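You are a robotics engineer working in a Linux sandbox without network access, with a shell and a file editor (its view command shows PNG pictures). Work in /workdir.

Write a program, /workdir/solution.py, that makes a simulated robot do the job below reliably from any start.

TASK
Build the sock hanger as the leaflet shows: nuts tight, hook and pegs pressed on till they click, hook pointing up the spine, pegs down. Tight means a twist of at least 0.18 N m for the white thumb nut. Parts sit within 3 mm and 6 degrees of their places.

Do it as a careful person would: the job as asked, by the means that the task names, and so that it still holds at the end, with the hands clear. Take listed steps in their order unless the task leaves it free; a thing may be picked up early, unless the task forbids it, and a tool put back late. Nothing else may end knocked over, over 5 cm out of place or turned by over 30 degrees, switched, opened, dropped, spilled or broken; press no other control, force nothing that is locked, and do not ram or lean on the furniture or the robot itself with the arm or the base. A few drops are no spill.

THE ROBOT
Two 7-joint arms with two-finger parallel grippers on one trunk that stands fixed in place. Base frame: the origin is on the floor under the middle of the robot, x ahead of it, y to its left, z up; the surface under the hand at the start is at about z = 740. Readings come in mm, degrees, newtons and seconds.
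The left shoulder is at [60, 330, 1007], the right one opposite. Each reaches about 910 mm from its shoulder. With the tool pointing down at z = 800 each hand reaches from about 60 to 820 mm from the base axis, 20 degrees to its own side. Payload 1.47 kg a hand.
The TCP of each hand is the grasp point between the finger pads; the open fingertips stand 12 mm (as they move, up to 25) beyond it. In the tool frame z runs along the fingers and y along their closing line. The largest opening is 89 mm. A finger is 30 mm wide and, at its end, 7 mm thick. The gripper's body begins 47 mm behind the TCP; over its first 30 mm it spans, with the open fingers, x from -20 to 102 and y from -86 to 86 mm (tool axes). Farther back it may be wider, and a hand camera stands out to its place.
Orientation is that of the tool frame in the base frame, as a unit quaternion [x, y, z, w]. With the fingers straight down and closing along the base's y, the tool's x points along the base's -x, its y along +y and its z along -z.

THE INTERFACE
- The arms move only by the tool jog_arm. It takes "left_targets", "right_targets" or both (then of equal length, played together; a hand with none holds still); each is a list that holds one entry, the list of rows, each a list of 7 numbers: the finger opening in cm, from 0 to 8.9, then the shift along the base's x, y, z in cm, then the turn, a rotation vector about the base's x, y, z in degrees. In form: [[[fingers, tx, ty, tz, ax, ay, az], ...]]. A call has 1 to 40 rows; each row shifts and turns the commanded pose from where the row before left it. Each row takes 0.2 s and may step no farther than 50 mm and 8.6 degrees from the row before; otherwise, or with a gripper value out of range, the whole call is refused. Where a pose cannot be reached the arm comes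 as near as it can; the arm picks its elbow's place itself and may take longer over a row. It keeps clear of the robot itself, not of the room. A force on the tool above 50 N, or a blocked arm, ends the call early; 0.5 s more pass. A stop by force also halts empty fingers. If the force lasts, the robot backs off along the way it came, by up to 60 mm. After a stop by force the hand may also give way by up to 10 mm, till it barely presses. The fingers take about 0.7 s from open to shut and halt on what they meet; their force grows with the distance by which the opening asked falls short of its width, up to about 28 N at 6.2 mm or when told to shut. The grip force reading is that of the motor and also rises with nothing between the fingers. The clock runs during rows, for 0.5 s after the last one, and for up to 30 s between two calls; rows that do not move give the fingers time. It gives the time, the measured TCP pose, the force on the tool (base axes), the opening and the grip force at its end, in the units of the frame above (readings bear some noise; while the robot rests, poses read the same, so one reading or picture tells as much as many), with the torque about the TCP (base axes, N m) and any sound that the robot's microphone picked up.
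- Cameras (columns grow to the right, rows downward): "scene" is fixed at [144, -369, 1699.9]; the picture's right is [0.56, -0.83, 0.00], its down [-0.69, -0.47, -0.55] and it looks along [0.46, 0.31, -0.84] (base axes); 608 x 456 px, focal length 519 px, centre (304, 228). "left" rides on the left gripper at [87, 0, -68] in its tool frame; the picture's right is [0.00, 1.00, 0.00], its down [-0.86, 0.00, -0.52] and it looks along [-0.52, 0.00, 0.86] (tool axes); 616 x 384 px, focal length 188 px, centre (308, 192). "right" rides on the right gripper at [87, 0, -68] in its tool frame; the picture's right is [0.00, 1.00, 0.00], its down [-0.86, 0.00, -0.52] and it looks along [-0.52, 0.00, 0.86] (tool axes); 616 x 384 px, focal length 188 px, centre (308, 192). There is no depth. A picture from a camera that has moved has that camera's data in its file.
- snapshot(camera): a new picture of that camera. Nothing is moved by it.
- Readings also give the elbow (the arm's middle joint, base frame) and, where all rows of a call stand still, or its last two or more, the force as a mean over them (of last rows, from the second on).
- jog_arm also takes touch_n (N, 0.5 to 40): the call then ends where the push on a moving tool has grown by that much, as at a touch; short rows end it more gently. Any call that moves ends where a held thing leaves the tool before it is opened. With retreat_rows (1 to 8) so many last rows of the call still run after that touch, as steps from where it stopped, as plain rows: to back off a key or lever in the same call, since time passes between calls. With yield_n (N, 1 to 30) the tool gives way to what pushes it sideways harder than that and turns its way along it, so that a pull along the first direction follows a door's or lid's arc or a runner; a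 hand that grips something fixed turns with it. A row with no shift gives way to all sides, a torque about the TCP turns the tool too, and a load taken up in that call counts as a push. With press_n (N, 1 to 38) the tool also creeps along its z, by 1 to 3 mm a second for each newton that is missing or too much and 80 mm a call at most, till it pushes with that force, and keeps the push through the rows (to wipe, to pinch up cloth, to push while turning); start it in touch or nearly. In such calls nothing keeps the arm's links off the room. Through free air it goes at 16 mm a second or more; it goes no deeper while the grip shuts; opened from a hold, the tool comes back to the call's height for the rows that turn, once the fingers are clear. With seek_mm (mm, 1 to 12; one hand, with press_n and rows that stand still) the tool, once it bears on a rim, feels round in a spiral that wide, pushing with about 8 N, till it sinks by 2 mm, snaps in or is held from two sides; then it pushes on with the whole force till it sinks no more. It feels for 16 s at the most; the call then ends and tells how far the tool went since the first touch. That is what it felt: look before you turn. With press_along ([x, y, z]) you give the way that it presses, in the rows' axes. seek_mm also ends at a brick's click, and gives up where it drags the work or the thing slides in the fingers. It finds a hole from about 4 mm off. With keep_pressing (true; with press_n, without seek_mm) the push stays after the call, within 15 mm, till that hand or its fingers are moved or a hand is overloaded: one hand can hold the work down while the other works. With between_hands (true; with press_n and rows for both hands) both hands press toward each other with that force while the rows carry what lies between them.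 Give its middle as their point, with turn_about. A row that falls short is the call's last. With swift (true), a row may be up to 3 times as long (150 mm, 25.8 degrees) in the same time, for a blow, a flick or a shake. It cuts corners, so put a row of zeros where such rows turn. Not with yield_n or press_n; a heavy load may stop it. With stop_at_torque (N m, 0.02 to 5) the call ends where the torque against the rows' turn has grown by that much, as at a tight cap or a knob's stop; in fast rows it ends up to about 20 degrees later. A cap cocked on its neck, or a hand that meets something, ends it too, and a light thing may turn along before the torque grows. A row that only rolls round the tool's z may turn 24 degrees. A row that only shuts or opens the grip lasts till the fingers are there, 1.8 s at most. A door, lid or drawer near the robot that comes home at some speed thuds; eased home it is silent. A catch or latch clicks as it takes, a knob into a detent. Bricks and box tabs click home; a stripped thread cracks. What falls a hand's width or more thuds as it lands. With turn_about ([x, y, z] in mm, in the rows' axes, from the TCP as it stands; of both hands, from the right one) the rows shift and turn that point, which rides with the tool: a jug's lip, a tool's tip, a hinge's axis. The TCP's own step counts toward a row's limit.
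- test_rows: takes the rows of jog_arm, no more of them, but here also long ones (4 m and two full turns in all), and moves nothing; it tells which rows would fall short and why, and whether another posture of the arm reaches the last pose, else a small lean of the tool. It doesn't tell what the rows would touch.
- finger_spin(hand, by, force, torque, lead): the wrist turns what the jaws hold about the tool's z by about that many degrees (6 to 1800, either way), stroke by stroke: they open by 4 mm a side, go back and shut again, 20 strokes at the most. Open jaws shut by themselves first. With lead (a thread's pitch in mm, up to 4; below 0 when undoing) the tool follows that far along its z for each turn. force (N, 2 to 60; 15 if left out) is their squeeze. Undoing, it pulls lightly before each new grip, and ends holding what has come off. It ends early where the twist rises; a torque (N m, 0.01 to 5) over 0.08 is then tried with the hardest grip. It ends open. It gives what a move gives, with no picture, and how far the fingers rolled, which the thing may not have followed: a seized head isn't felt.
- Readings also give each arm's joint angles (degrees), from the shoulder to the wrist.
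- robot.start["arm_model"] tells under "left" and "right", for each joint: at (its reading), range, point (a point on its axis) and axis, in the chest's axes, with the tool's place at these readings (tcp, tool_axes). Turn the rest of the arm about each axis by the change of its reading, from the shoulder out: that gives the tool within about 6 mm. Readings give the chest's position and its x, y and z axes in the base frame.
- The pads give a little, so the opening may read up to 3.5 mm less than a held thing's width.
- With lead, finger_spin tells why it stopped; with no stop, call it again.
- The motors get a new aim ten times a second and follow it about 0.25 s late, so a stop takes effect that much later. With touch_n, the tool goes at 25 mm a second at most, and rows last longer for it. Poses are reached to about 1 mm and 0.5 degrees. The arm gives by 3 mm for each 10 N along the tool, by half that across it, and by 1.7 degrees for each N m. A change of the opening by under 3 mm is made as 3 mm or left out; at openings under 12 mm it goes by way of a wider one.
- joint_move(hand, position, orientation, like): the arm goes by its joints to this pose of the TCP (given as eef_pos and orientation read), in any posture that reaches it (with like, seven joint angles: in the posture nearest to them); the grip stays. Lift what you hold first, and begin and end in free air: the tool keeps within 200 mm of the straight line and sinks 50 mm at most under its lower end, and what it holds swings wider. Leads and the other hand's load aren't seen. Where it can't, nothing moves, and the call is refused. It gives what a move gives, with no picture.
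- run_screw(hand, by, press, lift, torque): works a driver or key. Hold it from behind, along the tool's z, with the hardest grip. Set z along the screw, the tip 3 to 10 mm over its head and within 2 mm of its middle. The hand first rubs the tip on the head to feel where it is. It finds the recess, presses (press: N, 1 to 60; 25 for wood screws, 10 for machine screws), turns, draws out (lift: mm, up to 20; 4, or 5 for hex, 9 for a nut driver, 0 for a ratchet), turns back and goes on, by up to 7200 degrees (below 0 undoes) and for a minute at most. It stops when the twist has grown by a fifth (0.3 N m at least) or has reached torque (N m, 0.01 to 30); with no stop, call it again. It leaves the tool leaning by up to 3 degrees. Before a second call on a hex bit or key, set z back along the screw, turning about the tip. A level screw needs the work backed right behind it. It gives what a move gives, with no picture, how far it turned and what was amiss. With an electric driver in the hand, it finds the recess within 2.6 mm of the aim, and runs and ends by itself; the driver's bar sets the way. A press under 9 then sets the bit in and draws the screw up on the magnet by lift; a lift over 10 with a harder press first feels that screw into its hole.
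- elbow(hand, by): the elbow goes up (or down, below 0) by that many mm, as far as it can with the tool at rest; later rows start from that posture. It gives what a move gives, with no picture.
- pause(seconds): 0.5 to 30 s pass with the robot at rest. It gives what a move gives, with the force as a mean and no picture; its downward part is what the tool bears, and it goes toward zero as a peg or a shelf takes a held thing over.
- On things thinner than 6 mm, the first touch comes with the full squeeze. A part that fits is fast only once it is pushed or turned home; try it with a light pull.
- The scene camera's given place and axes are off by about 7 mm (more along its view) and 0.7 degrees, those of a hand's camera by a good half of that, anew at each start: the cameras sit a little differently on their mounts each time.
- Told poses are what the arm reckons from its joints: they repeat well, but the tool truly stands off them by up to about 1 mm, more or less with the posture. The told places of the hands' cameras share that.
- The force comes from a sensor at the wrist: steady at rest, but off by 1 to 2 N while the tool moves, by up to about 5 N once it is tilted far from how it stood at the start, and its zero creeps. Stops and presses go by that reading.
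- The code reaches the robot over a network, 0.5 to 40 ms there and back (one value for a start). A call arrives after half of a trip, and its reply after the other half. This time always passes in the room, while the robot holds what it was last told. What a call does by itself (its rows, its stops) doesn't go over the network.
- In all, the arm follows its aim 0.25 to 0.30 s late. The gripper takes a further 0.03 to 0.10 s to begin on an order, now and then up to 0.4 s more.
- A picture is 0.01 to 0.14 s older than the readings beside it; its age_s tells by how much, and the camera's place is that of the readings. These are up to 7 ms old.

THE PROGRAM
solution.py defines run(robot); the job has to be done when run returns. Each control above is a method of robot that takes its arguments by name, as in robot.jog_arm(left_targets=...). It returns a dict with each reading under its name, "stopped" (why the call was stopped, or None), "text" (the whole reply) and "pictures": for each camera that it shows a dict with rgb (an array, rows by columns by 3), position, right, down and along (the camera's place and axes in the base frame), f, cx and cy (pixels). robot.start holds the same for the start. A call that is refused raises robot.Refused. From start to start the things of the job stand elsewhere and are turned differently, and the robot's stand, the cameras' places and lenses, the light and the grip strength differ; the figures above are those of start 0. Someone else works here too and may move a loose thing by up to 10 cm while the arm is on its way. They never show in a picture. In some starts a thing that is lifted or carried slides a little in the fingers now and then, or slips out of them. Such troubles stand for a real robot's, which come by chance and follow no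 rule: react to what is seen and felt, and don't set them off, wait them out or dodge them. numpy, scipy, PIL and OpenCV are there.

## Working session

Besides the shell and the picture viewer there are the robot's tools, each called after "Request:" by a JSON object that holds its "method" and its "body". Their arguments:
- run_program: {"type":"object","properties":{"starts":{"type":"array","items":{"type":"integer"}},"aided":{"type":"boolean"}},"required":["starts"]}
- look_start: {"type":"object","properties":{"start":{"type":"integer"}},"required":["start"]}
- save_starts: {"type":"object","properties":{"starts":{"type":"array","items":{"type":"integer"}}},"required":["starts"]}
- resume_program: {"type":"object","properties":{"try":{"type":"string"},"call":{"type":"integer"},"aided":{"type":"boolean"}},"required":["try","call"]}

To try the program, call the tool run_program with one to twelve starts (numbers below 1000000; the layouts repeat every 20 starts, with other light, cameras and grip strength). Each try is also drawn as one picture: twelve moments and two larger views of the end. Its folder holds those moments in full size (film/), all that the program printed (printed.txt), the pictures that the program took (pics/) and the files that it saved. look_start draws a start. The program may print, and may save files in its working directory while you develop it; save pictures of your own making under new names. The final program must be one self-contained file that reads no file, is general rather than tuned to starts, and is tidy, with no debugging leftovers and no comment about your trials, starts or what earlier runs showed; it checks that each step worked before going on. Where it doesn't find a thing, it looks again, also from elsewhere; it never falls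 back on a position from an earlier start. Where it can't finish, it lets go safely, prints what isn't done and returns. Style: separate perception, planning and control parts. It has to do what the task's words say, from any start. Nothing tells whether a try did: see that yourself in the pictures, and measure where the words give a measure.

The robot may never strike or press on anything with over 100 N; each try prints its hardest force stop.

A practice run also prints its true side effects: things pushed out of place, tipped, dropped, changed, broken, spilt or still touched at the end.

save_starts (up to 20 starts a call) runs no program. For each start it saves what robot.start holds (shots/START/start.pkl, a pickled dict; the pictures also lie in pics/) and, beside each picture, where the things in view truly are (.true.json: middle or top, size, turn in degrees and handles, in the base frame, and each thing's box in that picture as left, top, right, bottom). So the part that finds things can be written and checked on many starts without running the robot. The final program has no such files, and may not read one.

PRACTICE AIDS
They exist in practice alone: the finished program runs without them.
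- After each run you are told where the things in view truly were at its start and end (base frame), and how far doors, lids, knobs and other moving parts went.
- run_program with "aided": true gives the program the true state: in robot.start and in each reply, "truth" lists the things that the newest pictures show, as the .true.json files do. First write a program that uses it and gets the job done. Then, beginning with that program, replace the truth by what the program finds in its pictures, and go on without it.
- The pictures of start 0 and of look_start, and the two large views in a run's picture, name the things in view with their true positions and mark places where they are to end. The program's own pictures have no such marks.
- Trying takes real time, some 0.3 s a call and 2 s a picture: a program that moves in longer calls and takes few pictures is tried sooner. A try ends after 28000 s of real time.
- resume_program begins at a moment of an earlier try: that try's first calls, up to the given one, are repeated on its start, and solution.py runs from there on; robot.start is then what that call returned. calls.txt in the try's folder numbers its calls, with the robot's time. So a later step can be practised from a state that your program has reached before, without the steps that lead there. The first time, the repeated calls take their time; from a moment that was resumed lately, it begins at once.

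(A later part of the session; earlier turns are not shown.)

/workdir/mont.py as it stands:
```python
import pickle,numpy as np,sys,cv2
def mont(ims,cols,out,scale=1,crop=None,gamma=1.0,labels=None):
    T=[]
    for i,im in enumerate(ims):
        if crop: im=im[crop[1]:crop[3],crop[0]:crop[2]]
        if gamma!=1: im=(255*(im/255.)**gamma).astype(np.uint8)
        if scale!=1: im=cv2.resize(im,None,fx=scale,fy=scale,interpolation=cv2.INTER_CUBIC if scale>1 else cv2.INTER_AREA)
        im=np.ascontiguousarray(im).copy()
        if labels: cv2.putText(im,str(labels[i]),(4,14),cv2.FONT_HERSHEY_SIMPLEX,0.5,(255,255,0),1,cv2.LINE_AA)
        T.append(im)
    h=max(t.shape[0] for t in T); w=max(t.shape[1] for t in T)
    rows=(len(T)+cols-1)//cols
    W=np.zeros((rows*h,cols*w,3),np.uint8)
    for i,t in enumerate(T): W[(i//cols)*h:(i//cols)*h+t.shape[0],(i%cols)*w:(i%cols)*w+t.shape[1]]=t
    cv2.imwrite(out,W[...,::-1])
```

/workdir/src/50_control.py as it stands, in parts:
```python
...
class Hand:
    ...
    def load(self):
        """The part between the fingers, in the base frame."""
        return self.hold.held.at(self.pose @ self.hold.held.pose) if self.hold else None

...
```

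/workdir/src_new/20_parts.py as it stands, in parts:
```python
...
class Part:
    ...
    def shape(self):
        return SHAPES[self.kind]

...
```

```bash
cd /workdir/runs/039_start115 && n=$(grep -n "> build ( spine" trace.txt | head -1 | cut -d: -f1) && sed -n "$n,\$p" trace.txt | grep -v "jog_arm\|elbow\|joint_move\|swing_to\|aim_at" | head -150 | sed 's/(<spine.*) \[/.. [/' | cut -c1-220
```

```text
   82.1 > build ( spine)
   82.1   = next_part ( spine [556.0,0.0,749.7,-89.7] ) -> (<peg [571,-37,755] y-90 t0> None) 
   82.1   > take ( <peg [571,-37,755] y-90 t0> None)
   94.2     #48 picture 16 left
   94.2     > examine ( <peg [571,-37,755] y-90 t0> )
   94.2     < examine  -> None <peg [571,-37,755] y-90 t0> err[0.3,-0.4,-0.3,-0.1]tt0 agr0.67
   94.2     > grasp (left <hold left g0 [584.0,-37.5,776.5]f-0p0 c6.2 relay>)
   97.2       = feel_toward (left [584.0,-37.5,776.5]f-0p0) -> 0.66 
   99.5     < grasp  -> None 
   99.5   < take  -> left 
   99.5   > lay_down ( left [571.19,-37.42,755.35])
   99.5     = resting_place ( <peg [571,-37,801] y-90 t0> <hold left g0 [584.0,-37.5,776.5]f-0p0 c6.2 relay> .. [571.19,-37.42,755.35]) -> [673.3,71.4,777.2]f-15p0 
  101.7     > set_down (left [673.3,71.4,777.2]f-15p0)
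  107.0       = feel_toward (left [673.3,71.4,774.2]f-15p0) -> 2.70 
  107.0     < set_down  -> True 
  109.0   < lay_down  -> None 
  109.0   = next_part ( spine [556.0,0.0,749.7,-89.7] ) -> (<peg [481,-22,755] y14 t0> None) 
  109.0   > take ( <peg [481,-22,755] y14 t0> None)
  112.0     #59 picture 17 left
  112.0     > examine ( <peg [481,-21,755] y14 t0> )
  112.0     < examine  -> None <peg [481,-21,755] y14 t0> err[0.6,-0.2,-0.3,0.1]tt0 agr0.65
  112.0     > grasp (left <hold left g0 [477.5,-8.8,776.5]f-76p0 c6.0 relay>)
  115.0       = feel_toward (left [477.5,-8.8,776.5]f-76p0) -> 0.36 
  117.1     < grasp  -> None 
  117.1   < take  -> left 
  117.1   > lay_down ( left [480.66,-21.26,755.35])
  117.1     = resting_place ( <peg [481,-21,802] y14 t0> <hold left g0 [477.5,-8.8,776.5]f-76p0 c6.0 relay> .. [480.66,-21.26,755.35]) -> [561.3,205.9,776.9]f-120p0 
  119.7     > set_down (left [561.3,205.9,776.9]f-120p0)
  125.0       = feel_toward (left [561.3,205.9,773.9]f-120p0) -> 3.30 
  125.0     < set_down  -> True 
  127.1   < lay_down  -> None 
  127.1   = next_part ( spine [556.0,0.0,749.7,-89.7] ) -> (<spine [666,134,763] y-114 t0> [556.0,0.0,749.7,-89.7]) 
  127.1   > take ( <spine [666,134,763] y-114 t0> [556.0,0.0,749.7,-89.7])
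  130.7     #70 picture 18 left
  130.7     > examine ( <spine [665,134,763] y-114 t0> )
  130.7     < examine  -> None <spine [665,134,763] y-114 t0> err[-0.8,0.3,0.2,-0.3]tt0 agr0.68
  130.7     > grasp (left <hold left g0 [648.8,141.7,775.8]f-24p0 c-0.2 fits>)
  133.6       = feel_toward (left [648.8,141.7,775.8]f-24p0) -> -0.21 
  135.9     < grasp  -> None 
  135.9   < take  -> left 
  135.9   > put_in ( left spine)
  137.8     > set_down (left [538.1,-0.1,775.6]f0p0)
  142.3       = feel_toward (left [538.1,-0.1,772.6]f0p0) -> 8.10 
  143.3       = feel_toward (left [538.1,-0.1,772.6]f0p0) -> 8.90 
  143.3     < set_down  -> False 
  143.3   ! put_in something lies under the part
  143.3 ! build something lies under the part
  143.3 > recover ()
  144.4   > lay_down ( left [555.79,-0.11,815.00])
  144.4     = resting_place ( <spine [556,-0,815] y-90 t1> <hold left g0 [648.8,141.7,775.8]f-24p0 c-0.2 fits> .. [555.79,-0.11,815.00]) -> [567.1,300.0,775.6]f0p-0 
  146.9   ! lay_down the left hand was stopped in row 10 (left hand): the held thing left the tool; the commanded pose is now the measured one
  146.9 ! recover the left hand was stopped in row 10 (left hand): the held thing left the tool; the commanded pose is now the measured one
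  146.9 > recover ()
  146.9   #81 picture 19 left
  149.3   #83 picture 20 left
  149.3   > look_over_site ()
  156.6     #88 picture 21 right
  156.6   < look_over_site  -> None 
  156.6   > search_for ( spine)
  162.4     #92 picture 22 right
  167.4     #96 picture 23 right
  172.0     #100 picture 24 right
  174.5     #102 picture 25 right
  178.5     #105 picture 26 left
  178.5     scene  +<spine [586,298,763] y-90 t0> err[1.1,-0.6,0.2,0.4]tt0
  178.5   < search_for  -> None 
  178.5 < recover  -> None 
  178.5 > build ( spine)
  178.5   = next_part ( spine [556.0,0.0,749.7,-89.7] ) -> (<spine [586,298,763] y-90 t0> [556.0,0.0,749.7,-89.7]) 
  178.5   > take ( <spine [586,298,763] y-90 t0> [556.0,0.0,749.7,-89.7])
  181.5     #107 picture 27 left
  181.5     > examine ( <spine [584,299,763] y-90 t0> )
  181.5     < examine  -> None <spine [584,299,763] y-90 t0> err[-0.7,0.2,0.2,0.0]tt0 agr0.66
  181.5     > grasp (left <hold left g0 [566.3,299.2,775.8]f0p0 c-0.2 fits>)
  184.7       = feel_toward (left [566.3,299.2,775.8]f0p0) -> -0.61 
  186.7     < grasp  -> None 
  186.7   < take  -> left 
  189.3   DRILL drop spine <spine [575,4,813] y-103 t0> [-4,19,63]
  191.6 ! build drill: dropped
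  191.6 > recover ()
  191.6   #115 picture 28 left
  191.6   scene  +<spine [609,-5,763] y-103 t0> err[34.9,-7.4,0.2,-0.7]tt0
  191.6   > look_over_site ()
  197.8     #118 picture 29 right
  197.8   < look_over_site  -> None 
  197.8 < recover  -> None 
  197.8 > build ( spine)
  197.8   = next_part ( spine [556.0,0.0,749.7,-89.7] ) -> (<spine [603,-4,763] y-102 t0> [556.0,0.0,749.7,-89.7]) 
  197.8   > take ( <spine [603,-4,763] y-102 t0> [556.0,0.0,749.7,-89.7])
  200.6     #120 picture 30 right
  200.6     > examine ( <spine [601,-4,763] y78 t0> )
  200.6     < examine  -> None <spine [600,-4,763] y78 t0> err[25.7,-5.8,0.2,179.9]tt0 agr0.43
  209.1     #124 picture 31 right
  209.1     > examine ( <spine [599,-4,763] y78 t0> )
  209.1     < examine  -> None <spine [599,-4,763] y78 t0> err[25.4,-5.5,0.2,179.7]tt0 agr0.46
  209.1     > grasp (right <hold right g0 [617.0,-7.4,775.8]f168p0 c0.8 fits>)
  212.3       = feel_toward (right [617.0,-7.4,775.8]f168p0) -> 0.19 
  214.6     < grasp  -> None 
  214.6   < take  -> right 
  214.6   > put_in ( right spine)
  220.0     > set_down (right [537.7,-0.1,776.0]f0p0)
  225.0       = feel_toward (right [537.7,-0.1,773.0]f0p0) -> 3.30 
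  225.0     < set_down  -> True 
  226.9   < put_in  -> None 
  226.9   #134 picture 32 right
  226.9   scene  frame[17.8,-0.2,0.1] err[-6.9,-0.5,0.2,-179.7]tt0 play[]
  226.9 < build  -> None 
  226.9 > build ( short bar)
  226.9   = next_part ( short bar [556.0,0.0,749.7,-89.7] ) -> (<short [538,540,757] y-20 t0> [600.1,-0.3,749.7,-89.7]) 
  226.9   > take ( <short [538,540,757] y-20 t0> [600.1,-0.3,749.7,-89.7])
  232.5     #137 picture 33 left
  232.5     > examine ( <short [537,542,757] y-20 t0> )
  236.3       #139 picture 34 left
  240.0       #141 picture 35 left
  240.0       = find_attitude ( <short [537,542,756] y-20 t0> (  )) -> True merit1.56
  240.0     < examine  -> None <short [537,542,756] y-20 t0> err[-0.9,0.6,-0.8,-0.3]tt0 agr0.69
  255.9     #143 picture 36 left
  255.9     > examine ( <short [537,542,756] y-20 t0> )
  255.9     < examine  -> None <short [537,541,756] y-20 t0> err[-0.9,0.4,-0.8,-0.3]tt0 agr0.69
  255.9     > grasp (left <hold left g0 [539.2,547.1,782.5]f-20p0 c-0.6 fits>)
  259.2       = feel_toward (left [539.2,547.1,782.5]f-20p0) -> -0.10 
  261.3     < grasp  -> None 
  261.3   < take  -> left 
  265.0   DRILL drop short bar <short [594,-15,806] y-71 t0> [15,20,56]
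  267.1 ! build drill: dropped
  267.1 > recover ()
  267.1   #151 picture 37 left
  270.2   #153 picture 38 left
  270.2   scene  frame[7.3,0.5,-0.1] err[0.4,0.1,0.2,-179.8]tt0 play[]
  270.2   > look_over_site ()
  279.1     #158 picture 39 right
  279.1     scene  +<short [595,-17,757] y-71 t0> err[0.0,-0.1,-5.3,-0.1]tt3 frame[0.3,-0.5,0.1] err[0.7,-0.4,0.2,-179.7]tt0 play[]
  279.1   < look_over_site  -> None 
  279.1 < recover  -> None 
  279.1 > build ( short bar)
  279.1   = next_part ( short bar [556.0,0.0,749.7,-89.7] ) -> (<peg [660,75,755] y-107 t0> None) 
  279.1   > take ( <peg [660,75,755] y-107 t0> None)
  288.2     #163 picture 40 left
  288.2     > examine ( <peg [660,75,755] y-107 t0> )
  288.2     < examine  -> None <peg [660,75,755] y-106 t0> err[-0.0,0.1,-0.3,0.8]tt0 agr0.64
  288.2     > grasp (left <hold left g0 [672.2,71.5,776.5]f-16p0 c6.0 relay>)
  292.3       = feel_toward (left [672.2,71.5,776.5]f-16p0) -> -0.24 
  294.3     < grasp  -> None 
  294.3   < take  -> left 
  294.3   > lay_down ( left [659.89,75.09,755.35])
  294.3     = resting_place ( <peg [660,76,801] y-106 t0> <hold left g0 [672.2,71.5,776.5]f-16p0 c6.0 relay> .. [659.89,75.09,755.35]) -> [671.6,128.3,776.3]f-30p0 
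  296.0     > set_down (left [671.6,128.3,776.3]f-30p0)
  301.4       = feel_toward (left [671.6,128.3,773.3]f-30p0) -> 2.80 
  301.4     < set_down  -> True 
  303.8   < lay_down  -> None 
```

```bash
cd /workdir && sed -n '/> put_in ( left spine)/,+12p' runs/039_start115/trace.txt | head -14 | cut -c1-200; for r in 118 103 112 106; do echo == $r; grep -n "move_hanger\|choose_site\|carrying_hold\|DRILL shove" runs/039_start$r/trace.txt | head -12 | cut -c1-160; done; cat mm.py; ls runs/039_start118/film runs/039_start118/pics | tail -8
```

```text
  135.9   > put_in ( left spine)
  137.8     #75 jog_arm left 7  [538.2,0.4,821.6] F [-0.3,-0.3,-0.4] w 22.1 q [65,36,-36,99,26,53,18]    
  137.8     > set_down (left [538.1,-0.1,775.6]f0p0)
  138.8       #76 jog_arm left 2  [537.7,-0.3,799.1] F [-0.1,-0.4,-0.3] w 22.1 q [64,38,-34,100,27,50,18]    
  142.3         #77 jog_arm left 18 {'touch_n': 2.5} [539.3,-0.2,780.7] F [0.0,-0.5,0.7] w 22.1 q [63,40,-33,100,28,48,17]  stopped in row 15 (left hand): the force on the tool changed by as much as w
  142.3       = feel_toward (left [538.1,-0.1,772.6]f0p0) -> 8.10 
  143.3         #78 jog_arm left 6 {'touch_n': 2.5} [538.6,-0.6,781.5] F [0.0,-0.4,0.7] w 22.1 q [63,40,-33,99,28,49,18]  stopped in row 3 (left hand): the force on the tool changed by as much as was 
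  143.3       = feel_toward (left [538.1,-0.1,772.6]f0p0) -> 8.90 
  143.3     < set_down  -> False 
  143.3   ! put_in something lies under the part
  143.3 ! build something lies under the part
  143.3 > recover ()
  144.4   #79 jog_arm left 3  [538.0,-0.2,827.5] F [-0.3,-0.2,-0.2] w 22.1 q [64,36,-35,98,24,54,19]    
== 118
71:   81.0   = choose_site () -> [556.0,0.0,750.5,-90.0] 
182:  179.2 = carrying_hold ( [643.8,-18.2,750.5,-70.5]) -> <hold right g0 [538.6,-0.4,776.6]f-0p0 c0.4 relay> 
183:  179.2 DRILL shove [643.8,-18.2,750.5,-70.5]
184:  179.2 > move_hanger ()
190:  181.6   = carrying_hold ( [643.8,-18.2,750.5,-70.5]) -> <hold right g0 [539.1,-0.1,776.6]f-0p0 c0.4 relay> 
194:  183.8   = carrying_hold ( [643.8,-18.2,750.5,-70.5]) -> <hold right g0 [538.6,-0.0,776.6]f-0p0 c0.4 relay> 
217:  201.3 < move_hanger  -> None 
219:  201.3   > move_hanger ()
225:  202.8     = choose_site () -> [556.0,0.0,750.5,-90.0] 
226:  202.8     = carrying_hold ( [556.0,0.0,750.5,-90.0]) -> <hold right g0 [628.1,-22.6,776.6]f20p0 c0.4 relay> 
230:  205.8     = carrying_hold ( [556.0,0.0,750.5,-90.0]) -> <hold right g0 [627.5,-23.0,776.6]f20p0 c0.4 relay> 
254:  227.5   < move_hanger  -> None 
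== 103
75:   83.0   = choose_site () -> [556.0,0.0,749.5,-90.0] 
550:  752.8   > move_hanger ()
556:  754.8     = choose_site () -> [556.0,36.0,749.5,-90.0] 
557:  754.8     = carrying_hold ( [556.0,36.0,749.5,-90.0]) -> <hold right g0 [541.6,-3.2,775.6]f1p0 c0.4 relay> 
561:  758.1     = carrying_hold ( [556.0,36.0,749.5,-90.0]) -> <hold right g0 [540.8,-3.1,775.6]f1p0 c0.4 relay> 
585:  780.1   < move_hanger  -> None 
1119: 1154.6   > move_hanger ()
1125: 1156.6     = choose_site () -> None 
1126: 1156.6   < move_hanger  -> None 
1157: 1175.6   > move_hanger ()
1163: 1177.6     = choose_site () -> None 
1164: 1177.6   < move_hanger  -> None 
== 112
75:   87.5   = choose_site () -> [556.0,-48.0,749.5,-90.0] 
1136: 1159.6   > move_hanger ()
1142: 1161.4     = choose_site () -> None 
1143: 1161.4   < move_hanger  -> None 
1175: 1183.6   > move_hanger ()
1181: 1185.6     = choose_site () -> None 
1182: 1185.6   < move_hanger  -> None 
1214: 1207.9   > move_hanger ()
1220: 1209.7     = choose_site () -> None 
1221: 1209.7   < move_hanger  -> None 
1253: 1231.1   > move_hanger ()
1259: 1232.9     = choose_site () -> None 
== 106
80:   84.8   = choose_site () -> [604.0,0.0,750.2,-90.0] 
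545:  476.6   > move_hanger ()
556:  486.0     = choose_site () -> None 
557:  486.0   < move_hanger  -> None 
1097: 1257.3 = carrying_hold ( [622.7,42.7,750.2,-58.7]) -> <hold right g0 [590.1,-0.3,776.3]f1p0 c0.4 relay> 
1098: 1257.3 DRILL shove [622.7,42.7,750.2,-58.7]
1099: 1257.3 > move_hanger ()
1106: 1264.2   = carrying_hold ( [622.7,42.7,750.2,-58.7]) -> <hold left g0 [588.8,0.8,776.3]f1p0 c0.4 relay> 
1119: 1276.1   = carrying_hold ( [622.7,42.7,750.2,-58.7]) -> <hold right g0 [588.7,-0.1,776.3]f1p0 c0.4 relay> 
1136: 1292.1 ! move_hanger the right hand was stopped in row 5 (right hand): the held thing left the tool; the commanded pose is now the measured one
1153: 1303.3   > move_hanger ()
1163: 1307.5     = choose_site () -> [604.0,12.0,750.2,-90.0] 
import sys,glob,cv2,numpy as np
from mont import mont
run,out=sys.argv[1:3]; ns=sys.argv[3:]
F={int(f.split('/')[-1].split('_')[0]):f for f in glob.glob(f'runs/{run}/pics/*_[lr]*.png')}
fs=[F[int(n)] for n in ns]
mont([cv2.imread(f)[...,::-1] for f in fs],3,out,scale=1,crop=(40,0,576,330),gamma=.7,labels=[f.split('/')[-1][:-4] for f in fs])
994_left.json
994_left.png
995_left.json
995_left.png
997_left.json
997_left.png
999_left.json
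999_left.png
```

```bash
cd /workdir && n=$(grep -n "DRILL drop peg 3 of the long" runs/039_start106/trace.txt | cut -d: -f1) && sed -n "$((n-3)),+60p" runs/039_start106/trace.txt | grep -v "jog_arm\|elbow\|joint_move\|swing_to\|aim_at" | cut -c1-200; grep -n "search_for\|! build" runs/039_start106/trace.txt | head -40 | cut -c1-150
```

```text
 1684.4     < grasp  -> None 
 1684.4   < take  -> right 
 1686.8   DRILL drop peg 3 of the long bar <peg [517,64,805] y-94 t6> [-52,-81,55]
 1689.1 ! build drill: dropped
 1689.1 > recover ()
 1689.1   #753 picture 152 right
 1689.1   scene  frame[-0.2,0.4,0.2] err[0.7,0.2,-0.3,0.0]tt0 play[-0.4,0.0]
 1692.4   #755 picture 153 right
 1692.4   scene  +<peg [523,62,756] y-105 t0> err[-0.5,-1.8,-10.8,-4.7]tt20 frame[-1.3,0.2,-0.0] err[-0.6,0.4,-0.3,0.0]tt0 play[-0.4,0.1]
 1692.4   > look_over_site ()
 1699.6     #758 picture 154 left
 1699.6     scene  frame[0.4,-2.0,0.1] err[-0.2,-1.6,-0.3,0.1]tt0 play[-0.3,0.0]
 1699.6   < look_over_site  -> None 
 1699.6   > search_for ( peg)
 1703.1     #760 picture 155 left
 1705.4     #762 picture 156 left
 1708.2     #764 picture 157 left
 1708.2     scene  +<peg [568,95,756] y93 t0> err[-14.6,-23.0,0.2,-176.7]tt0
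 1708.2   < search_for  -> None 
 1708.2 < recover  -> None 
 1708.2 > build ( peg 3 of the long bar)
 1708.2   = next_part ( peg 3 of the long bar [604.0,0.0,750.2,-90.0] ) -> (<peg [523,62,756] y-105 t0> [520.1,46.9,750.2,-88.9]) 
 1708.2   > take ( <peg [523,62,756] y-105 t0> [520.1,46.9,750.2,-88.9])
 1714.3     #766 picture 158 left
 1714.3     scene  -<peg [568,95,756] y93 t0>
 1714.3     > examine ( <peg [523,62,756] y-105 t0> )
 1718.9       #770 picture 159 left
 1722.6       #772 picture 160 left
 1722.6       = find_attitude ( <peg [524,63,767] y-102 t20> (  )) -> True merit1.67
 1722.6     < examine  -> None <peg [524,63,767] y-102 t20> err[0.1,-1.0,-0.0,-1.7]tt20 agr0.71
 1727.8     #774 picture 161 left
 1727.8     scene  frame[0.5,0.0,-0.1] err[0.2,-1.6,-0.3,-0.0]tt0 play[-0.2,0.2]
 1727.8     > examine ( <peg [524,63,767] y-102 t20> )
 1727.8     < examine  -> None <peg [524,63,767] y-102 t20> err[0.2,-1.4,-0.0,-1.7]tt20 agr0.71
 1727.8     > grasp (left <hold left g0 [527.2,61.8,792.1]f-10p0 c7.7 relay>)
125:  130.7 ! build the left hand was stopped in row 3 (left hand): the held thing left the tool; the commanded pose is now the measured one
167:  164.9 ! build drill: dropped
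287:  247.4 ! build the fingers did not close on the part
479:  426.0 ! build drill: dropped
528:  467.4 ! build drill: dropped
812:  887.9 ! build the left hand was stopped in row 3 (left hand): the held thing left the tool; the commanded pose is now the measured one
861:  927.3 ! build the left hand was stopped in row 5 (left hand): the held thing left the tool; the commanded pose is now the measured one
981: 1166.4 ! build drill: dropped
1308: 1405.2 ! build drill: dropped
1498: 1568.7 ! build the part has shifted in the fingers
1663: 1689.1 ! build drill: dropped
1678: 1699.6   > search_for ( peg)
1686: 1708.2   < search_for  -> None 
1971: 1928.0   > search_for ( peg)
2098: 2016.5   ! search_for the part is nowhere to be seen
2099: 2016.5 ! build the part is nowhere to be seen
2114: 2022.6   > search_for ( peg)
2165: 2062.8   < search_for  -> None 
2183: 2078.0   > search_for ( peg)
2318: 2172.9   ! search_for the part is nowhere to be seen
2319: 2172.9 ! build the part is nowhere to be seen
2334: 2179.2   > search_for ( peg)
2480: 2277.6   ! search_for the part is nowhere to be seen
2481: 2277.6 ! build the part is nowhere to be seen
2492: 2281.3   > search_for ( peg)
2634: 2377.9   ! search_for the part is nowhere to be seen
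2635: 2377.9 ! build the part is nowhere to be seen
2650: 2383.9   > search_for ( peg)
2792: 2480.8   ! search_for the part is nowhere to be seen
2793: 2480.8 ! build the part is nowhere to be seen
2808: 2486.8   > search_for ( peg)
2950: 2583.1   ! search_for the part is nowhere to be seen
2951: 2583.1 ! build the part is nowhere to be seen
2966: 2589.2   > search_for ( peg)
3104: 2683.6   ! search_for the part is nowhere to be seen
3105: 2683.6 ! build the part is nowhere to be seen
3120: 2689.7   > search_for ( peg)
3262: 2785.8   ! search_for the part is nowhere to be seen
3263: 2785.8 ! build the part is nowhere to be seen
3278: 2791.9   > search_for ( peg)
```

```bash
cd /workdir && grep -n "held thing left" runs/039_start106/trace.txt | cut -c1-140 | tail -8; sed -n 1215,1265p runs/039_start106/trace.txt | grep -v "swing_to\|aim_at\|joint_move" | cut -c1-170 | head -50; python3 - <<'E'
import cv2,numpy as np,glob
ims=[]
for r in (118,103,112,106):
    f=cv2.imread(f'runs/039_start{r}/film.png'); print(f.shape); ims.append(f)
h=ims[0].shape[0]
print(sorted(glob.glob('runs/039_start106/film/*')))
E
```

```text
811:  887.9   ! take the left hand was stopped in row 3 (left hand): the held thing left the tool; the commanded pose is now the measured on
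812:  887.9 ! build the left hand was stopped in row 3 (left hand): the held thing left the tool; the commanded pose is now the measured one
859:  927.3     #390 jog_arm left 22  [643.2,180.8,829.5] F [-0.6,-0.2,0.0] w 0.0 q [47,32,-35,109,26,33,-6]  stopped in row 5 (left hand): 
860:  927.3   ! lay_down the left hand was stopped in row 5 (left hand): the held thing left the tool; the commanded pose is now the measure
861:  927.3 ! build the left hand was stopped in row 5 (left hand): the held thing left the tool; the commanded pose is now the measured one
1134: 1292.1     #516 jog_arm right 5  [607.9,33.1,806.5] F [0.1,0.6,0.4] w 0.0 q [46,48,-18,75,16,59,-6]  stopped in row 5 (right hand): th
1135: 1292.1   ! set_down the right hand was stopped in row 5 (right hand): the held thing left the tool; the commanded pose is now the meas
1136: 1292.1 ! move_hanger the right hand was stopped in row 5 (right hand): the held thing left the tool; the commanded pose is now the mea
 1343.9     > slip_on (right [602.5,116.8,776.3]f0p0 (9.50 1.50))
 1345.8       #551 jog_arm right 2  [602.1,116.8,788.8] F [0.0,0.6,0.4] w 18.9 q [50,63,-22,52,22,68,31]    
 1348.4         #552 jog_arm right 10 {'touch_n': 2.5} [602.7,117.1,778.1] F [-0.2,0.6,1.1] w 18.9 q [50,64,-22,52,22,67,31]  stopped in row 10 (right hand): the force on
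 1348.4       = feel_toward (right [602.5,116.8,774.8]f0p0) -> 3.29 
 1348.4     < slip_on  -> True 
 1349.3     #553 jog_arm right 1  [602.7,117.1,778.0] F [-0.1,0.6,0.5] w 31.6 q [50,64,-22,52,22,67,31]    
 1350.4     #554 jog_arm right 2  [603.0,117.7,802.5] F [0.0,0.7,0.4] w 31.6 q [50,62,-23,51,21,70,31]    
 1350.4   < put_in  -> None 
 1350.4   #555 picture 122 right
 1350.4   scene  frame[-0.8,0.1,0.1] err[0.9,0.2,-0.3,-0.0]tt0 play[-0.4,0.1]
 1350.4   > press_on ( peg 1 of the short bar )
 1350.4     = locate_seat ( peg 1 of the short bar ) -> [615.6,116.3,750.2,-90.5] 
 1350.4     = misfit (peg [615.6,116.3,750.2,-90.5] ) -> (1.21 0.01) 
 1352.3     #556 jog_arm right 2  [606.0,115.5,800.9] F [0.0,0.6,0.3] w 0.0 q [49,63,-22,50,21,70,32]    
 1352.3     > click_home (right [606.6,116.3,787.3]f-0p0)
 1353.3       #557 jog_arm right 2  [606.9,116.9,791.1] F [-0.1,0.6,0.4] w 0.0 q [49,64,-22,49,21,70,32]    
 1354.5       #558 jog_arm right 3  [605.7,115.5,788.8] F [0.0,0.7,3.8] w 0.0 q [49,64,-22,51,21,68,31]    
 1355.6       #559 jog_arm right 3  [605.8,115.5,788.5] F [-0.1,0.4,10.3] w 0.0 q [50,63,-22,52,21,67,31]    
 1356.8       #560 jog_arm right 3  [605.7,115.4,788.3] F [-0.7,-0.2,16.5] w 0.0 q [50,62,-22,54,21,66,31]    
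 1357.9       #561 jog_arm right 3  [605.7,115.1,788.0] F [-0.7,-0.5,22.9] w 0.0 q [50,62,-22,55,21,65,31]    
 1359.1       #562 jog_arm right 3  [605.5,115.0,787.6] F [-1.1,-0.9,28.3] w 0.0 q [51,61,-22,56,21,64,30] CLICK  snap 
 1360.2       #563 jog_arm right 3  [606.7,116.0,791.1] F [0.1,0.6,0.4] w 0.0 q [49,64,-22,50,21,70,32]    
 1361.2       #564 jog_arm right 2  [607.0,116.2,807.4] F [0.0,0.5,0.4] w 0.0 q [49,63,-22,48,20,71,32]    
 1361.2     < click_home  -> True 
 1361.2   < press_on  -> None 
 1361.2 < build  -> None 
 1361.2 > build ( peg 2 of the short bar)
 1361.2   = next_part ( peg 2 of the short bar [604.0,0.0,750.2,-90.0] ) -> (<peg [555,-195,756] y-73 t0> [615.2,60.3,750.2,-90.4]) 
 1361.2   > take ( <peg [555,-195,756] y-73 t0> [615.2,60.3,750.2,-90.4])
 1364.6     #565 jog_arm right 12  [567.0,-190.8,823.5] F [-0.1,0.6,0.5] w 32.0 q [41,24,-27,114,15,45,-12]    
 1364.6     #566 picture 123 right
 1364.6     > examine ( <peg [555,-195,756] y-73 t0> )
 1364.6     < examine  -> None <peg [555,-195,756] y-73 t0> err[1.6,0.8,0.2,0.4]tt0 agr0.53
 1364.6     > grasp (right <hold right g0 [567.7,-191.5,777.0]f17p0 c-0.2 fits>)
 1366.5       #567 jog_arm right 2  [567.3,-191.1,799.2] F [-0.1,0.7,0.5] w 32.0 q [42,27,-28,115,18,43,-14]    
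 1368.2         #568 jog_arm right 6 {'touch_n': 4} [568.3,-191.8,776.7] F [-0.1,0.6,0.6] w 32.0 q [40,30,-26,114,20,40,-16]    
 1368.2       = feel_toward (right [567.7,-191.5,777.0]f17p0) -> -0.34 
 1369.4       #569 jog_arm right 1  [568.3,-191.9,776.7] F [-0.1,0.8,0.6] w 18.9 q [40,30,-26,114,20,40,-16]    
 1370.5       #570 jog_arm right 3  [567.7,-192.6,822.9] F [0.1,0.6,0.4] w 18.9 q [42,24,-28,114,16,46,-13]    
 1370.5     < grasp  -> None 
 1370.5   < take  -> right 
 1370.5   > put_in ( right peg 2 of the short bar)
 1370.5     > line_up ( right peg 2 of the short bar)
 1372.9       #571 jog_arm right 9  [603.1,61.1,799.6] F [0.0,0.7,0.3] w 18.9 q [50,52,-23,70,20,61,26]    
 1372.9       #572 picture 124 right
 1372.9       = refit_held (<peg [-13,0,21] y-90 t180> [603.1,61.1,799.6,179.8] ) -> <peg [-12,0,21] y-89 t179> d[1.3,0.6,-0.4] tilt1.6 agr0.50 err[2.3,0.1,1.0,0.6]tt1
 1372.9       scene  frame[0.7,0.3,0.1] err[1.6,0.5,-0.3,0.1]tt0 play[-0.3,0.1]
 1372.9       = locate_seat ( peg 2 of the short bar ) -> [615.7,61.0,750.2,-90.2] 
 1372.9     < line_up  -> [601.8,61.3,776.3]f1p0 
 1372.9     > slip_on (right [601.8,61.3,776.3]f1p0 (9.50 1.50))
(1000, 1280, 3)
(1000, 1280, 3)
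(1000, 1280, 3)
(1000, 1280, 3)
['runs/039_start106/film/00_0s.png', 'runs/039_start106/film/01_85s.png', 'runs/039_start106/film/02_152s.png', 'runs/039_start106/film/03_324s.png', 'runs/039_start106/film/04_630s.png', 'runs/039_start106/film/05_951s.png', 'runs/039_start106/film/06_1368s.png', 'runs/039_start106/film/07_1682s.png', 'runs/039_start106/film/08_2301s.png', 'runs/039_start106/film/09_3140s.png', 'runs/039_start106/film/10_3482s.png', 'runs/039_start106/film/11_4037s.png']
```

View /workdir/runs/039_start106/film.png

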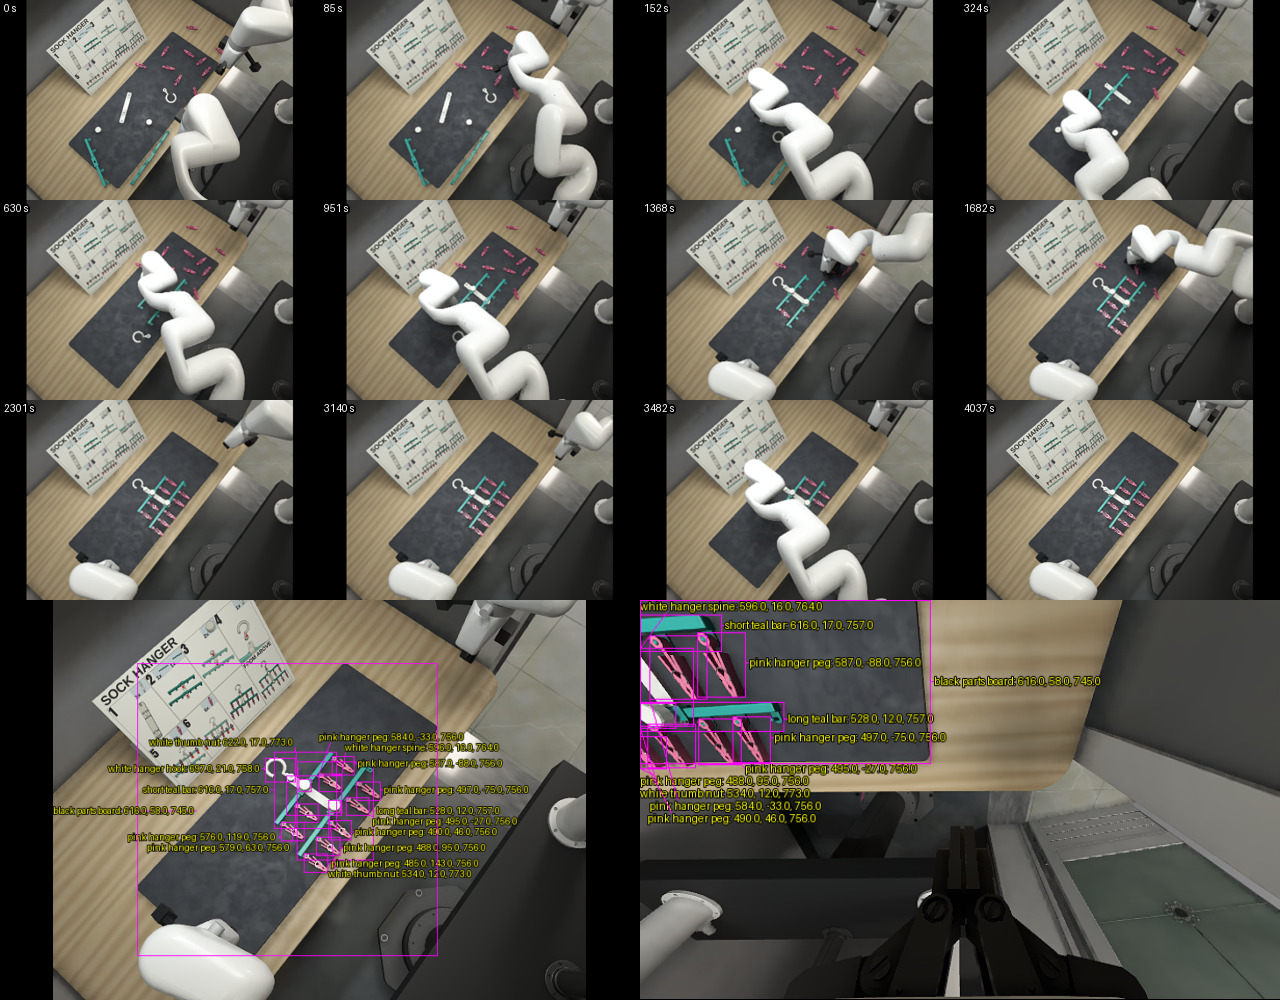

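```bash
cd /workdir && python3 - <<'E'
import pickle,numpy as np
S=pickle.load(open('runs/039_start106/shots.pkl','rb'))
last=None
for i,s in enumerate(S[:260]):
    L=[tuple(np.round(p[:2,3]).astype(int)) for k,p,b,e in (s['loose'] or []) if k=='peg']
    T=sorted(tuple(int(v) for v in t['centre']) for t in s['truth'] if 'peg' in t['name'] and (t['centre'][1]<-140 or t['centre'][0]>680))
    key=(len(L),len([1 for k in (s['built'] or {}) if 'peg' in k]))
    if key!=last or i in range(176,215,3): print(i,s['call'],round(s['t']),key,[tuple(map(int,x)) for x in L][-3:],T)
    last=key
E
sed -n 2150,2183p runs/039_start106/trace.txt | grep -v "jog_arm\|swing_to\|aim_at\|joint_move" | cut -c1-170
```

```text
0 4 12 (0, 0) [] [(486, -246, 756), (496, -394, 746), (539, -277, 756), (616, -273, 756), (647, -142, 756), (701, -417, 746), (720, -204, 756), (766, -63, 756)]
8 31 56 (10, 0) [(524, -399), (486, -272), (726, -410)] [(486, -246, 756), (496, -394, 746), (539, -277, 756), (616, -273, 756), (647, -142, 756), (701, -417, 746), (720, -204, 756), (766, -63, 756)]
121 550 1344 (9, 0) [(486, -273), (726, -407), (579, -187)] [(487, -246, 756), (496, -394, 746), (540, -277, 756), (554, -196, 756), (617, -272, 756), (701, -417, 746), (720, -204, 756), (767, -62, 756)]
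122 555 1350 (9, 1) [(486, -273), (726, -407), (579, -187)] [(487, -246, 756), (496, -394, 746), (540, -277, 756), (554, -196, 756), (617, -272, 756), (701, -417, 746), (720, -204, 756), (767, -62, 756)]
124 572 1373 (8, 1) [(523, -397), (486, -273), (726, -407)] [(487, -246, 756), (496, -394, 746), (540, -277, 756), (617, -272, 756), (701, -417, 746), (720, -204, 756), (767, -62, 756)]
125 578 1382 (8, 2) [(523, -397), (486, -273), (726, -407)] [(487, -246, 756), (496, -394, 746), (540, -277, 756), (617, -272, 756), (701, -417, 746), (720, -204, 756), (767, -62, 756)]
127 595 1405 (7, 2) [(523, -397), (486, -273), (726, -407)] [(487, -246, 756), (496, -394, 746), (540, -277, 756), (617, -272, 756), (701, -417, 746), (767, -62, 756)]
129 600 1415 (8, 2) [(486, -273), (726, -407), (640, -20)] [(487, -246, 756), (496, -394, 746), (540, -277, 756), (617, -272, 756), (701, -417, 746), (767, -62, 756)]
135 629 1472 (7, 2) [(487, -271), (726, -407), (595, -153)] [(487, -246, 756), (496, -394, 746), (617, -272, 756), (701, -417, 746), (767, -62, 756)]
136 636 1496 (6, 3) [(523, -397), (487, -271), (726, -407)] [(487, -246, 756), (496, -394, 746), (617, -272, 756), (701, -417, 746), (767, -62, 756)]
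138 653 1521 (5, 3) [(591, -271), (523, -397), (726, -407)] [(496, -394, 746), (617, -272, 756), (701, -417, 746), (767, -62, 756)]
139 660 1545 (5, 4) [(591, -271), (523, -397), (726, -407)] [(496, -394, 746), (617, -272, 756), (701, -417, 746), (767, -62, 756)]
141 677 1569 (4, 4) [(742, -70), (591, -271), (726, -407)] [(617, -272, 756), (701, -417, 746), (767, -62, 756)]
142 684 1580 (5, 4) [(591, -271), (726, -407), (641, -150)] [(617, -272, 756), (617, -149, 756), (701, -417, 746), (767, -62, 756)]
144 690 1594 (6, 4) [(726, -407), (643, -152), (424, 3)] [(617, -272, 756), (617, -149, 756), (701, -417, 746), (767, -62, 756)]
145 696 1603 (5, 4) [(591, -271), (726, -407), (424, 3)] [(617, -272, 756), (701, -417, 746), (767, -62, 756)]
146 701 1609 (4, 5) [(742, -70), (591, -271), (726, -407)] [(617, -272, 756), (701, -417, 746), (767, -62, 756)]
148 718 1634 (3, 5) [(467, -143), (742, -70), (591, -271)] [(617, -272, 756), (767, -62, 756)]
149 723 1641 (3, 6) [(467, -143), (742, -70), (591, -271)] [(617, -272, 756), (767, -62, 756)]
152 753 1689 (2, 6) [(467, -143), (742, -70)] [(767, -62, 756)]
154 758 1700 (3, 6) [(467, -143), (742, -70), (548, 56)] [(767, -62, 756)]
158 766 1714 (4, 6) [(742, -70), (548, 56), (542, 94)] [(767, -62, 756)]
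159 770 1719 (3, 6) [(467, -145), (742, -70), (548, 56)] [(767, -62, 756)]
163 791 1753 (2, 6) [(467, -145), (742, -70)] [(767, -62, 756)]
164 798 1778 (2, 7) [(467, -145), (742, -70)] [(767, -62, 756)]
170 835 1839 (1, 7) [(467, -145)] []
171 840 1846 (1, 8) [(462, -147)] []
176 869 1887 (1, 8) [(528, -213)] [(508, -194, 756)]
177 875 1895 (0, 8) [] []
178 882 1919 (0, 9) [] []
179 891 1931 (0, 9) [] []
182 897 1939 (0, 9) [] []
185 904 1948 (0, 9) [] []
188 911 1958 (0, 9) [] []
191 917 1964 (0, 9) [] []
194 923 1970 (0, 9) [] []
197 929 1978 (0, 9) [] []
200 936 1990 (0, 9) [] []
203 942 1996 (0, 9) [] []
206 948 2003 (0, 9) [] []
209 954 2009 (0, 9) [] []
212 960 2016 (0, 9) [] []
228 1000 2066 (1, 9) [(399, -521)] []
231 1006 2082 (0, 9) [] []
 2056.7     #992 picture 224 right
 2058.8     #994 picture 225 right
 2060.9     #996 picture 226 right
 2062.8     #998 picture 227 right
 2062.8     scene  +<peg [398,-495,746] y-178 t0> err[-98.6,-420.3,-9.8,-89.7]tt0
 2062.8   < search_for  -> None 
 2062.8   = next_part ( peg 6 of the long bar [604.0,0.0,750.2,-90.0] ) -> (<peg [398,-495,746] y-178 t0> [526.9,-124.0,750.2,-86.6]) 
 2062.8   > take ( <peg [398,-495,746] y-178 t0> [526.9,-124.0,750.2,-86.6])
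 2066.3     #1000 picture 228 right
 2066.3     > examine ( <peg [398,-495,746] y-178 t0> )
 2074.3       #1002 picture 229 right
 2078.0       #1004 picture 230 right
 2078.0       = find_attitude ( <peg [397,-493,746] y-5 t0> (  )) -> False merit0.24
 2078.0     < examine  -> None <peg [397,-493,746] y-5 t0> err[-100.4,-417.8,-9.8,82.6]tt0 agr0.03
 2078.0   < take  -> None 
 2078.0   = next_part ( peg 6 of the long bar [604.0,0.0,750.2,-90.0] ) -> (None None) 
 2078.0   > search_for ( peg)
```

```bash
cd /workdir && awk '$1>1545 && $1<1612' runs/039_start106/trace.txt | grep -v "swing_to\|aim_at\|joint_move" | sed 's/(<spine.*) \[/.. [/' | cut -c1-190 | head -75; python3 - <<'E'
import pickle,numpy as np
S=pickle.load(open('runs/039_start106/shots.pkl','rb'))
for i in range(140,148):
    print(i,S[i]['call'],sorted(tuple(int(v) for v in t['centre']) for t in S[i]['truth'] if 'peg' in t['name']))
E
```

```text
 1545.3     #659 jog_arm right 2  [602.0,-89.8,801.7] F [0.0,0.8,0.8] w 31.6 q [28,35,-5,97,4,48,22]    
 1545.3   < put_in  -> None 
 1545.3   #660 picture 139 right
 1545.3   scene  frame[-2.5,0.3,0.9] err[1.3,-0.1,-0.3,-0.2]tt0 play[-0.4,0.0]
 1545.3   > press_on ( peg 4 of the short bar )
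 1545.3     = locate_seat ( peg 4 of the short bar ) -> [612.7,-90.3,750.2,-89.6] 
 1545.3     = misfit (peg [612.7,-90.3,750.2,-89.6] ) -> (1.29 1.87) 
 1547.2     #661 jog_arm right 2  [601.3,-89.8,820.7] F [0.0,0.9,0.8] w 0.0 q [28,33,-5,97,3,51,23]    
 1549.4     #663 jog_arm right 2  [603.7,-90.3,801.8] F [0.1,0.8,0.8] w 0.0 q [46,38,-28,96,22,51,10]    
 1549.4     > click_home (right [603.7,-90.3,787.3]f0p0)
 1550.4       #664 jog_arm right 2  [603.7,-90.1,791.9] F [0.1,0.8,0.7] w 0.0 q [46,40,-27,96,22,50,10]    
 1551.5       #665 jog_arm right 3  [602.9,-90.9,788.2] F [-0.2,1.1,5.4] w 0.0 q [46,40,-27,96,22,49,10]    
 1552.7       #666 jog_arm right 3  [603.1,-90.8,787.9] F [-0.7,0.4,12.9] w 0.0 q [46,39,-27,97,22,48,10]    
 1553.8       #667 jog_arm right 3  [602.8,-91.1,787.5] F [-0.1,0.5,19.1] w 0.0 q [46,39,-27,98,22,47,9] CLICK  snap 
 1555.0       #668 jog_arm right 3  [603.6,-90.5,791.3] F [-0.3,0.9,0.6] w 0.0 q [46,39,-27,96,22,50,10]    
 1556.0       #669 jog_arm right 2  [603.1,-90.7,807.7] F [0.1,0.8,0.5] w 0.0 q [46,37,-27,96,21,51,10]    
 1556.0     < click_home  -> True 
 1556.0   < press_on  -> None 
 1556.0 < build  -> None 
 1556.0 > build ( peg 1 of the long bar)
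 1556.0   = next_part ( peg 1 of the long bar [604.0,0.0,750.2,-90.0] ) -> (<peg [497,-395,746] y-94 t0> [522.4,145.9,750.2,-89.2]) 
 1556.0   > take ( <peg [497,-395,746] y-94 t0> [522.4,145.9,750.2,-89.2])
 1559.5     #670 jog_arm right 13  [510.0,-395.6,812.8] F [0.0,0.9,0.9] w 32.0 q [32,15,-40,131,15,39,-15]    
 1559.5     #671 picture 140 right
 1559.5     > examine ( <peg [498,-395,746] y-93 t0> )
 1559.5     < examine  -> None <peg [498,-395,746] y-93 t0> err[1.7,-1.2,0.2,0.9]tt0 agr0.51
 1559.5     > grasp (right <hold right g0 [510.4,-395.9,767.0]f-3p0 c0.1 fits>)
 1560.6       #672 jog_arm right 2  [510.3,-395.9,788.2] F [0.0,0.8,0.8] w 32.0 q [32,19,-39,131,21,36,-20]    
 1562.4         #673 jog_arm right 6 {'touch_n': 4} [511.4,-394.8,768.1] F [0.1,0.9,1.0] w 32.0 q [29,22,-36,131,24,33,-22]    
 1562.4       = feel_toward (right [510.4,-395.9,767.0]f-3p0) -> 1.06 
 1563.3       #674 jog_arm right 1  [510.5,-395.3,768.3] F [0.1,0.9,0.8] w 18.9 q [29,22,-36,131,24,33,-22]    
 1564.5       #675 jog_arm right 3  [511.2,-395.6,814.4] F [0.2,0.7,0.6] w 18.9 q [33,15,-41,130,16,40,-17]    
 1564.5     < grasp  -> None 
 1564.5   < take  -> right 
 1564.5   > put_in ( right peg 1 of the long bar)
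 1564.5     > line_up ( right peg 1 of the long bar)
 1568.7       #676 jog_arm right 18  [509.9,145.0,801.3] F [-0.1,0.7,0.8] w 18.9 q [61,49,-21,76,18,59,36]    
 1568.7       #677 picture 141 right
 1568.7       = refit_held (<peg [-14,-0,22] y-90 t180> [509.9,145.0,801.3,-179.3] ) -> None 
 1568.7     ! line_up the part has shifted in the fingers
 1568.7   ! put_in the part has shifted in the fingers
 1568.7 ! build the part has shifted in the fingers
 1568.7 > recover ()
 1569.9   #678 jog_arm right 3  [510.6,145.3,848.5] F [0.0,0.8,0.6] w 18.9 q [61,45,-21,74,16,64,37]    
 1569.9   > lay_down ( right [496.86,145.09,826.21])
 1569.9     = resting_place ( <peg [497,145,826] y-89 t0> <hold right g0 [510.4,-395.9,767.0]f-3p0 c0.1 fits> .. [496.86,145.09,826.21]) -> [628.8,-150.0,778.1]f0p-0 
 1573.2     #679 jog_arm right 11  [628.3,-149.7,823.4] F [0.1,0.8,0.6] w 18.9 q [40,36,-28,95,20,54,5]    
 1573.2     > set_down (right [628.8,-150.0,778.1]f0p-0)
 1574.1       #680 jog_arm right 2  [628.7,-150.4,801.7] F [0.2,0.9,0.8] w 18.9 q [39,38,-26,96,21,51,4]    
 1578.2         #681 jog_arm right 18 {'touch_n': 2.5} [629.0,-150.1,778.5] F [0.4,0.9,1.2] w 18.9 q [39,41,-26,95,22,49,5]  stopped in row 18 (right hand): the force on the tool changed by 
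 1578.2       = feel_toward (right [628.8,-150.0,775.1]f0p-0) -> 3.40 
 1578.2     < set_down  -> True 
 1579.2     #682 jog_arm right 1  [629.0,-150.1,778.5] F [0.1,0.9,0.8] w 31.6 q [39,41,-26,95,22,49,5]    
 1580.3     #683 jog_arm right 3  [628.9,-150.7,824.6] F [0.0,1.0,0.7] w 31.6 q [39,36,-27,95,20,54,6]    
 1580.3   < lay_down  -> None 
 1580.3   #684 picture 142 right
 1580.3   > look_over_site ()
 1584.0     #685 jog_arm right 11  [489.5,-379.9,990.0] F [0.1,0.8,0.5] w 0.0 q [34,-10,-39,122,-7,67,-1]    
 1587.0     #686 jog_arm left 12  [550.5,12.8,905.1] F [-0.4,0.3,-0.2] w 12.0 q [48,19,-15,107,-3,45,37]    
 1587.0     #687 picture 143 left
 1587.0     scene  +<peg [449,8,746] y101 t0> err[-80.6,-0.1,-116.8,3.3]tt137 frame[-2.0,-0.9,-0.3] err[0.3,-1.0,-0.3,0.4]tt0 play[-0.4,-0.0]
 1587.0   < look_over_site  -> None 
 1587.0 < recover  -> None 
 1587.0 > build ( peg 1 of the long bar)
 1587.0   = next_part ( peg 1 of the long bar [604.0,0.0,750.2,-90.0] ) -> (<peg [617,-149,756] y-96 t0> [521.4,145.4,750.2,-89.6]) 
 1587.0   > take ( <peg [617,-149,756] y-96 t0> [521.4,145.4,750.2,-89.6])
 1591.2     #688 jog_arm left 12  [490.3,399.7,990.3] F [-0.3,0.5,0.0] w 12.0 q [24,-9,-32,121,-5,66,-5]    
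 1594.0     #689 jog_arm right 11  [629.3,-150.7,822.4] F [0.1,0.8,0.7] w 32.0 q [40,37,-27,95,20,53,11]    
 1594.0     #690 picture 144 right
 1594.0     > examine ( <peg [618,-149,756] y-96 t0> )
 1594.0     < examine  -> None <peg [618,-149,756] y-96 t0> err[0.7,-0.3,0.2,-0.3]tt0 agr0.54
 1594.0     > grasp (right <hold right g0 [630.3,-150.7,777.0]f-6p0 c-0.2 fits>)
 1595.8       #691 jog_arm right 2  [630.5,-150.6,799.7] F [-0.1,0.9,0.5] w 32.0 q [39,39,-26,95,21,51,11]    
 1597.5         #692 jog_arm right 6 {'touch_n': 4} [630.6,-150.9,776.4] F [0.1,0.7,0.9] w 32.0 q [38,41,-25,95,22,48,10]    
 1597.5       = feel_toward (right [630.3,-150.7,777.0]f-6p0) -> -0.64 
140 671 [(454, -119, 754), (462, 396, 953), (496, -394, 746), (585, -90, 756), (585, -35, 756), (585, 62, 756), (585, 118, 756), (617, -272, 756), (701, -417, 746), (767, -62, 756)]
141 677 [(454, -119, 754), (462, 396, 953), (498, 146, 779), (585, -90, 756), (585, -35, 756), (585, 62, 756), (585, 118, 756), (617, -272, 756), (701, -417, 746), (767, -62, 756)]
142 684 [(454, -119, 754), (462, 396, 953), (585, -90, 756), (585, -35, 756), (585, 62, 756), (585, 118, 756), (617, -272, 756), (617, -149, 756), (701, -417, 746), (767, -62, 756)]
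143 687 [(454, -119, 754), (530, 8, 863), (585, -90, 756), (585, -35, 756), (585, 62, 756), (585, 118, 756), (617, -272, 756), (617, -149, 756), (701, -417, 746), (767, -62, 756)]
144 690 [(454, -119, 754), (462, 395, 953), (585, -90, 756), (585, -35, 756), (585, 62, 756), (585, 118, 756), (617, -272, 756), (617, -149, 756), (701, -417, 746), (767, -62, 756)]
145 696 [(454, -119, 754), (462, 395, 953), (495, 145, 778), (585, -90, 756), (585, -35, 756), (585, 62, 756), (585, 118, 756), (617, -272, 756), (701, -417, 746), (767, -62, 756)]
146 701 [(454, -119, 754), (462, 395, 953), (494, 147, 757), (584, -34, 756), (584, 62, 756), (584, 118, 756), (585, -89, 756), (617, -272, 756), (701, -417, 746), (767, -62, 756)]
147 712 [(454, -119, 754), (462, 395, 953), (493, 146, 756), (583, 118, 756), (584, -34, 756), (584, 62, 756), (585, -90, 756), (617, -272, 756), (701, -417, 746), (767, -62, 756)]
```

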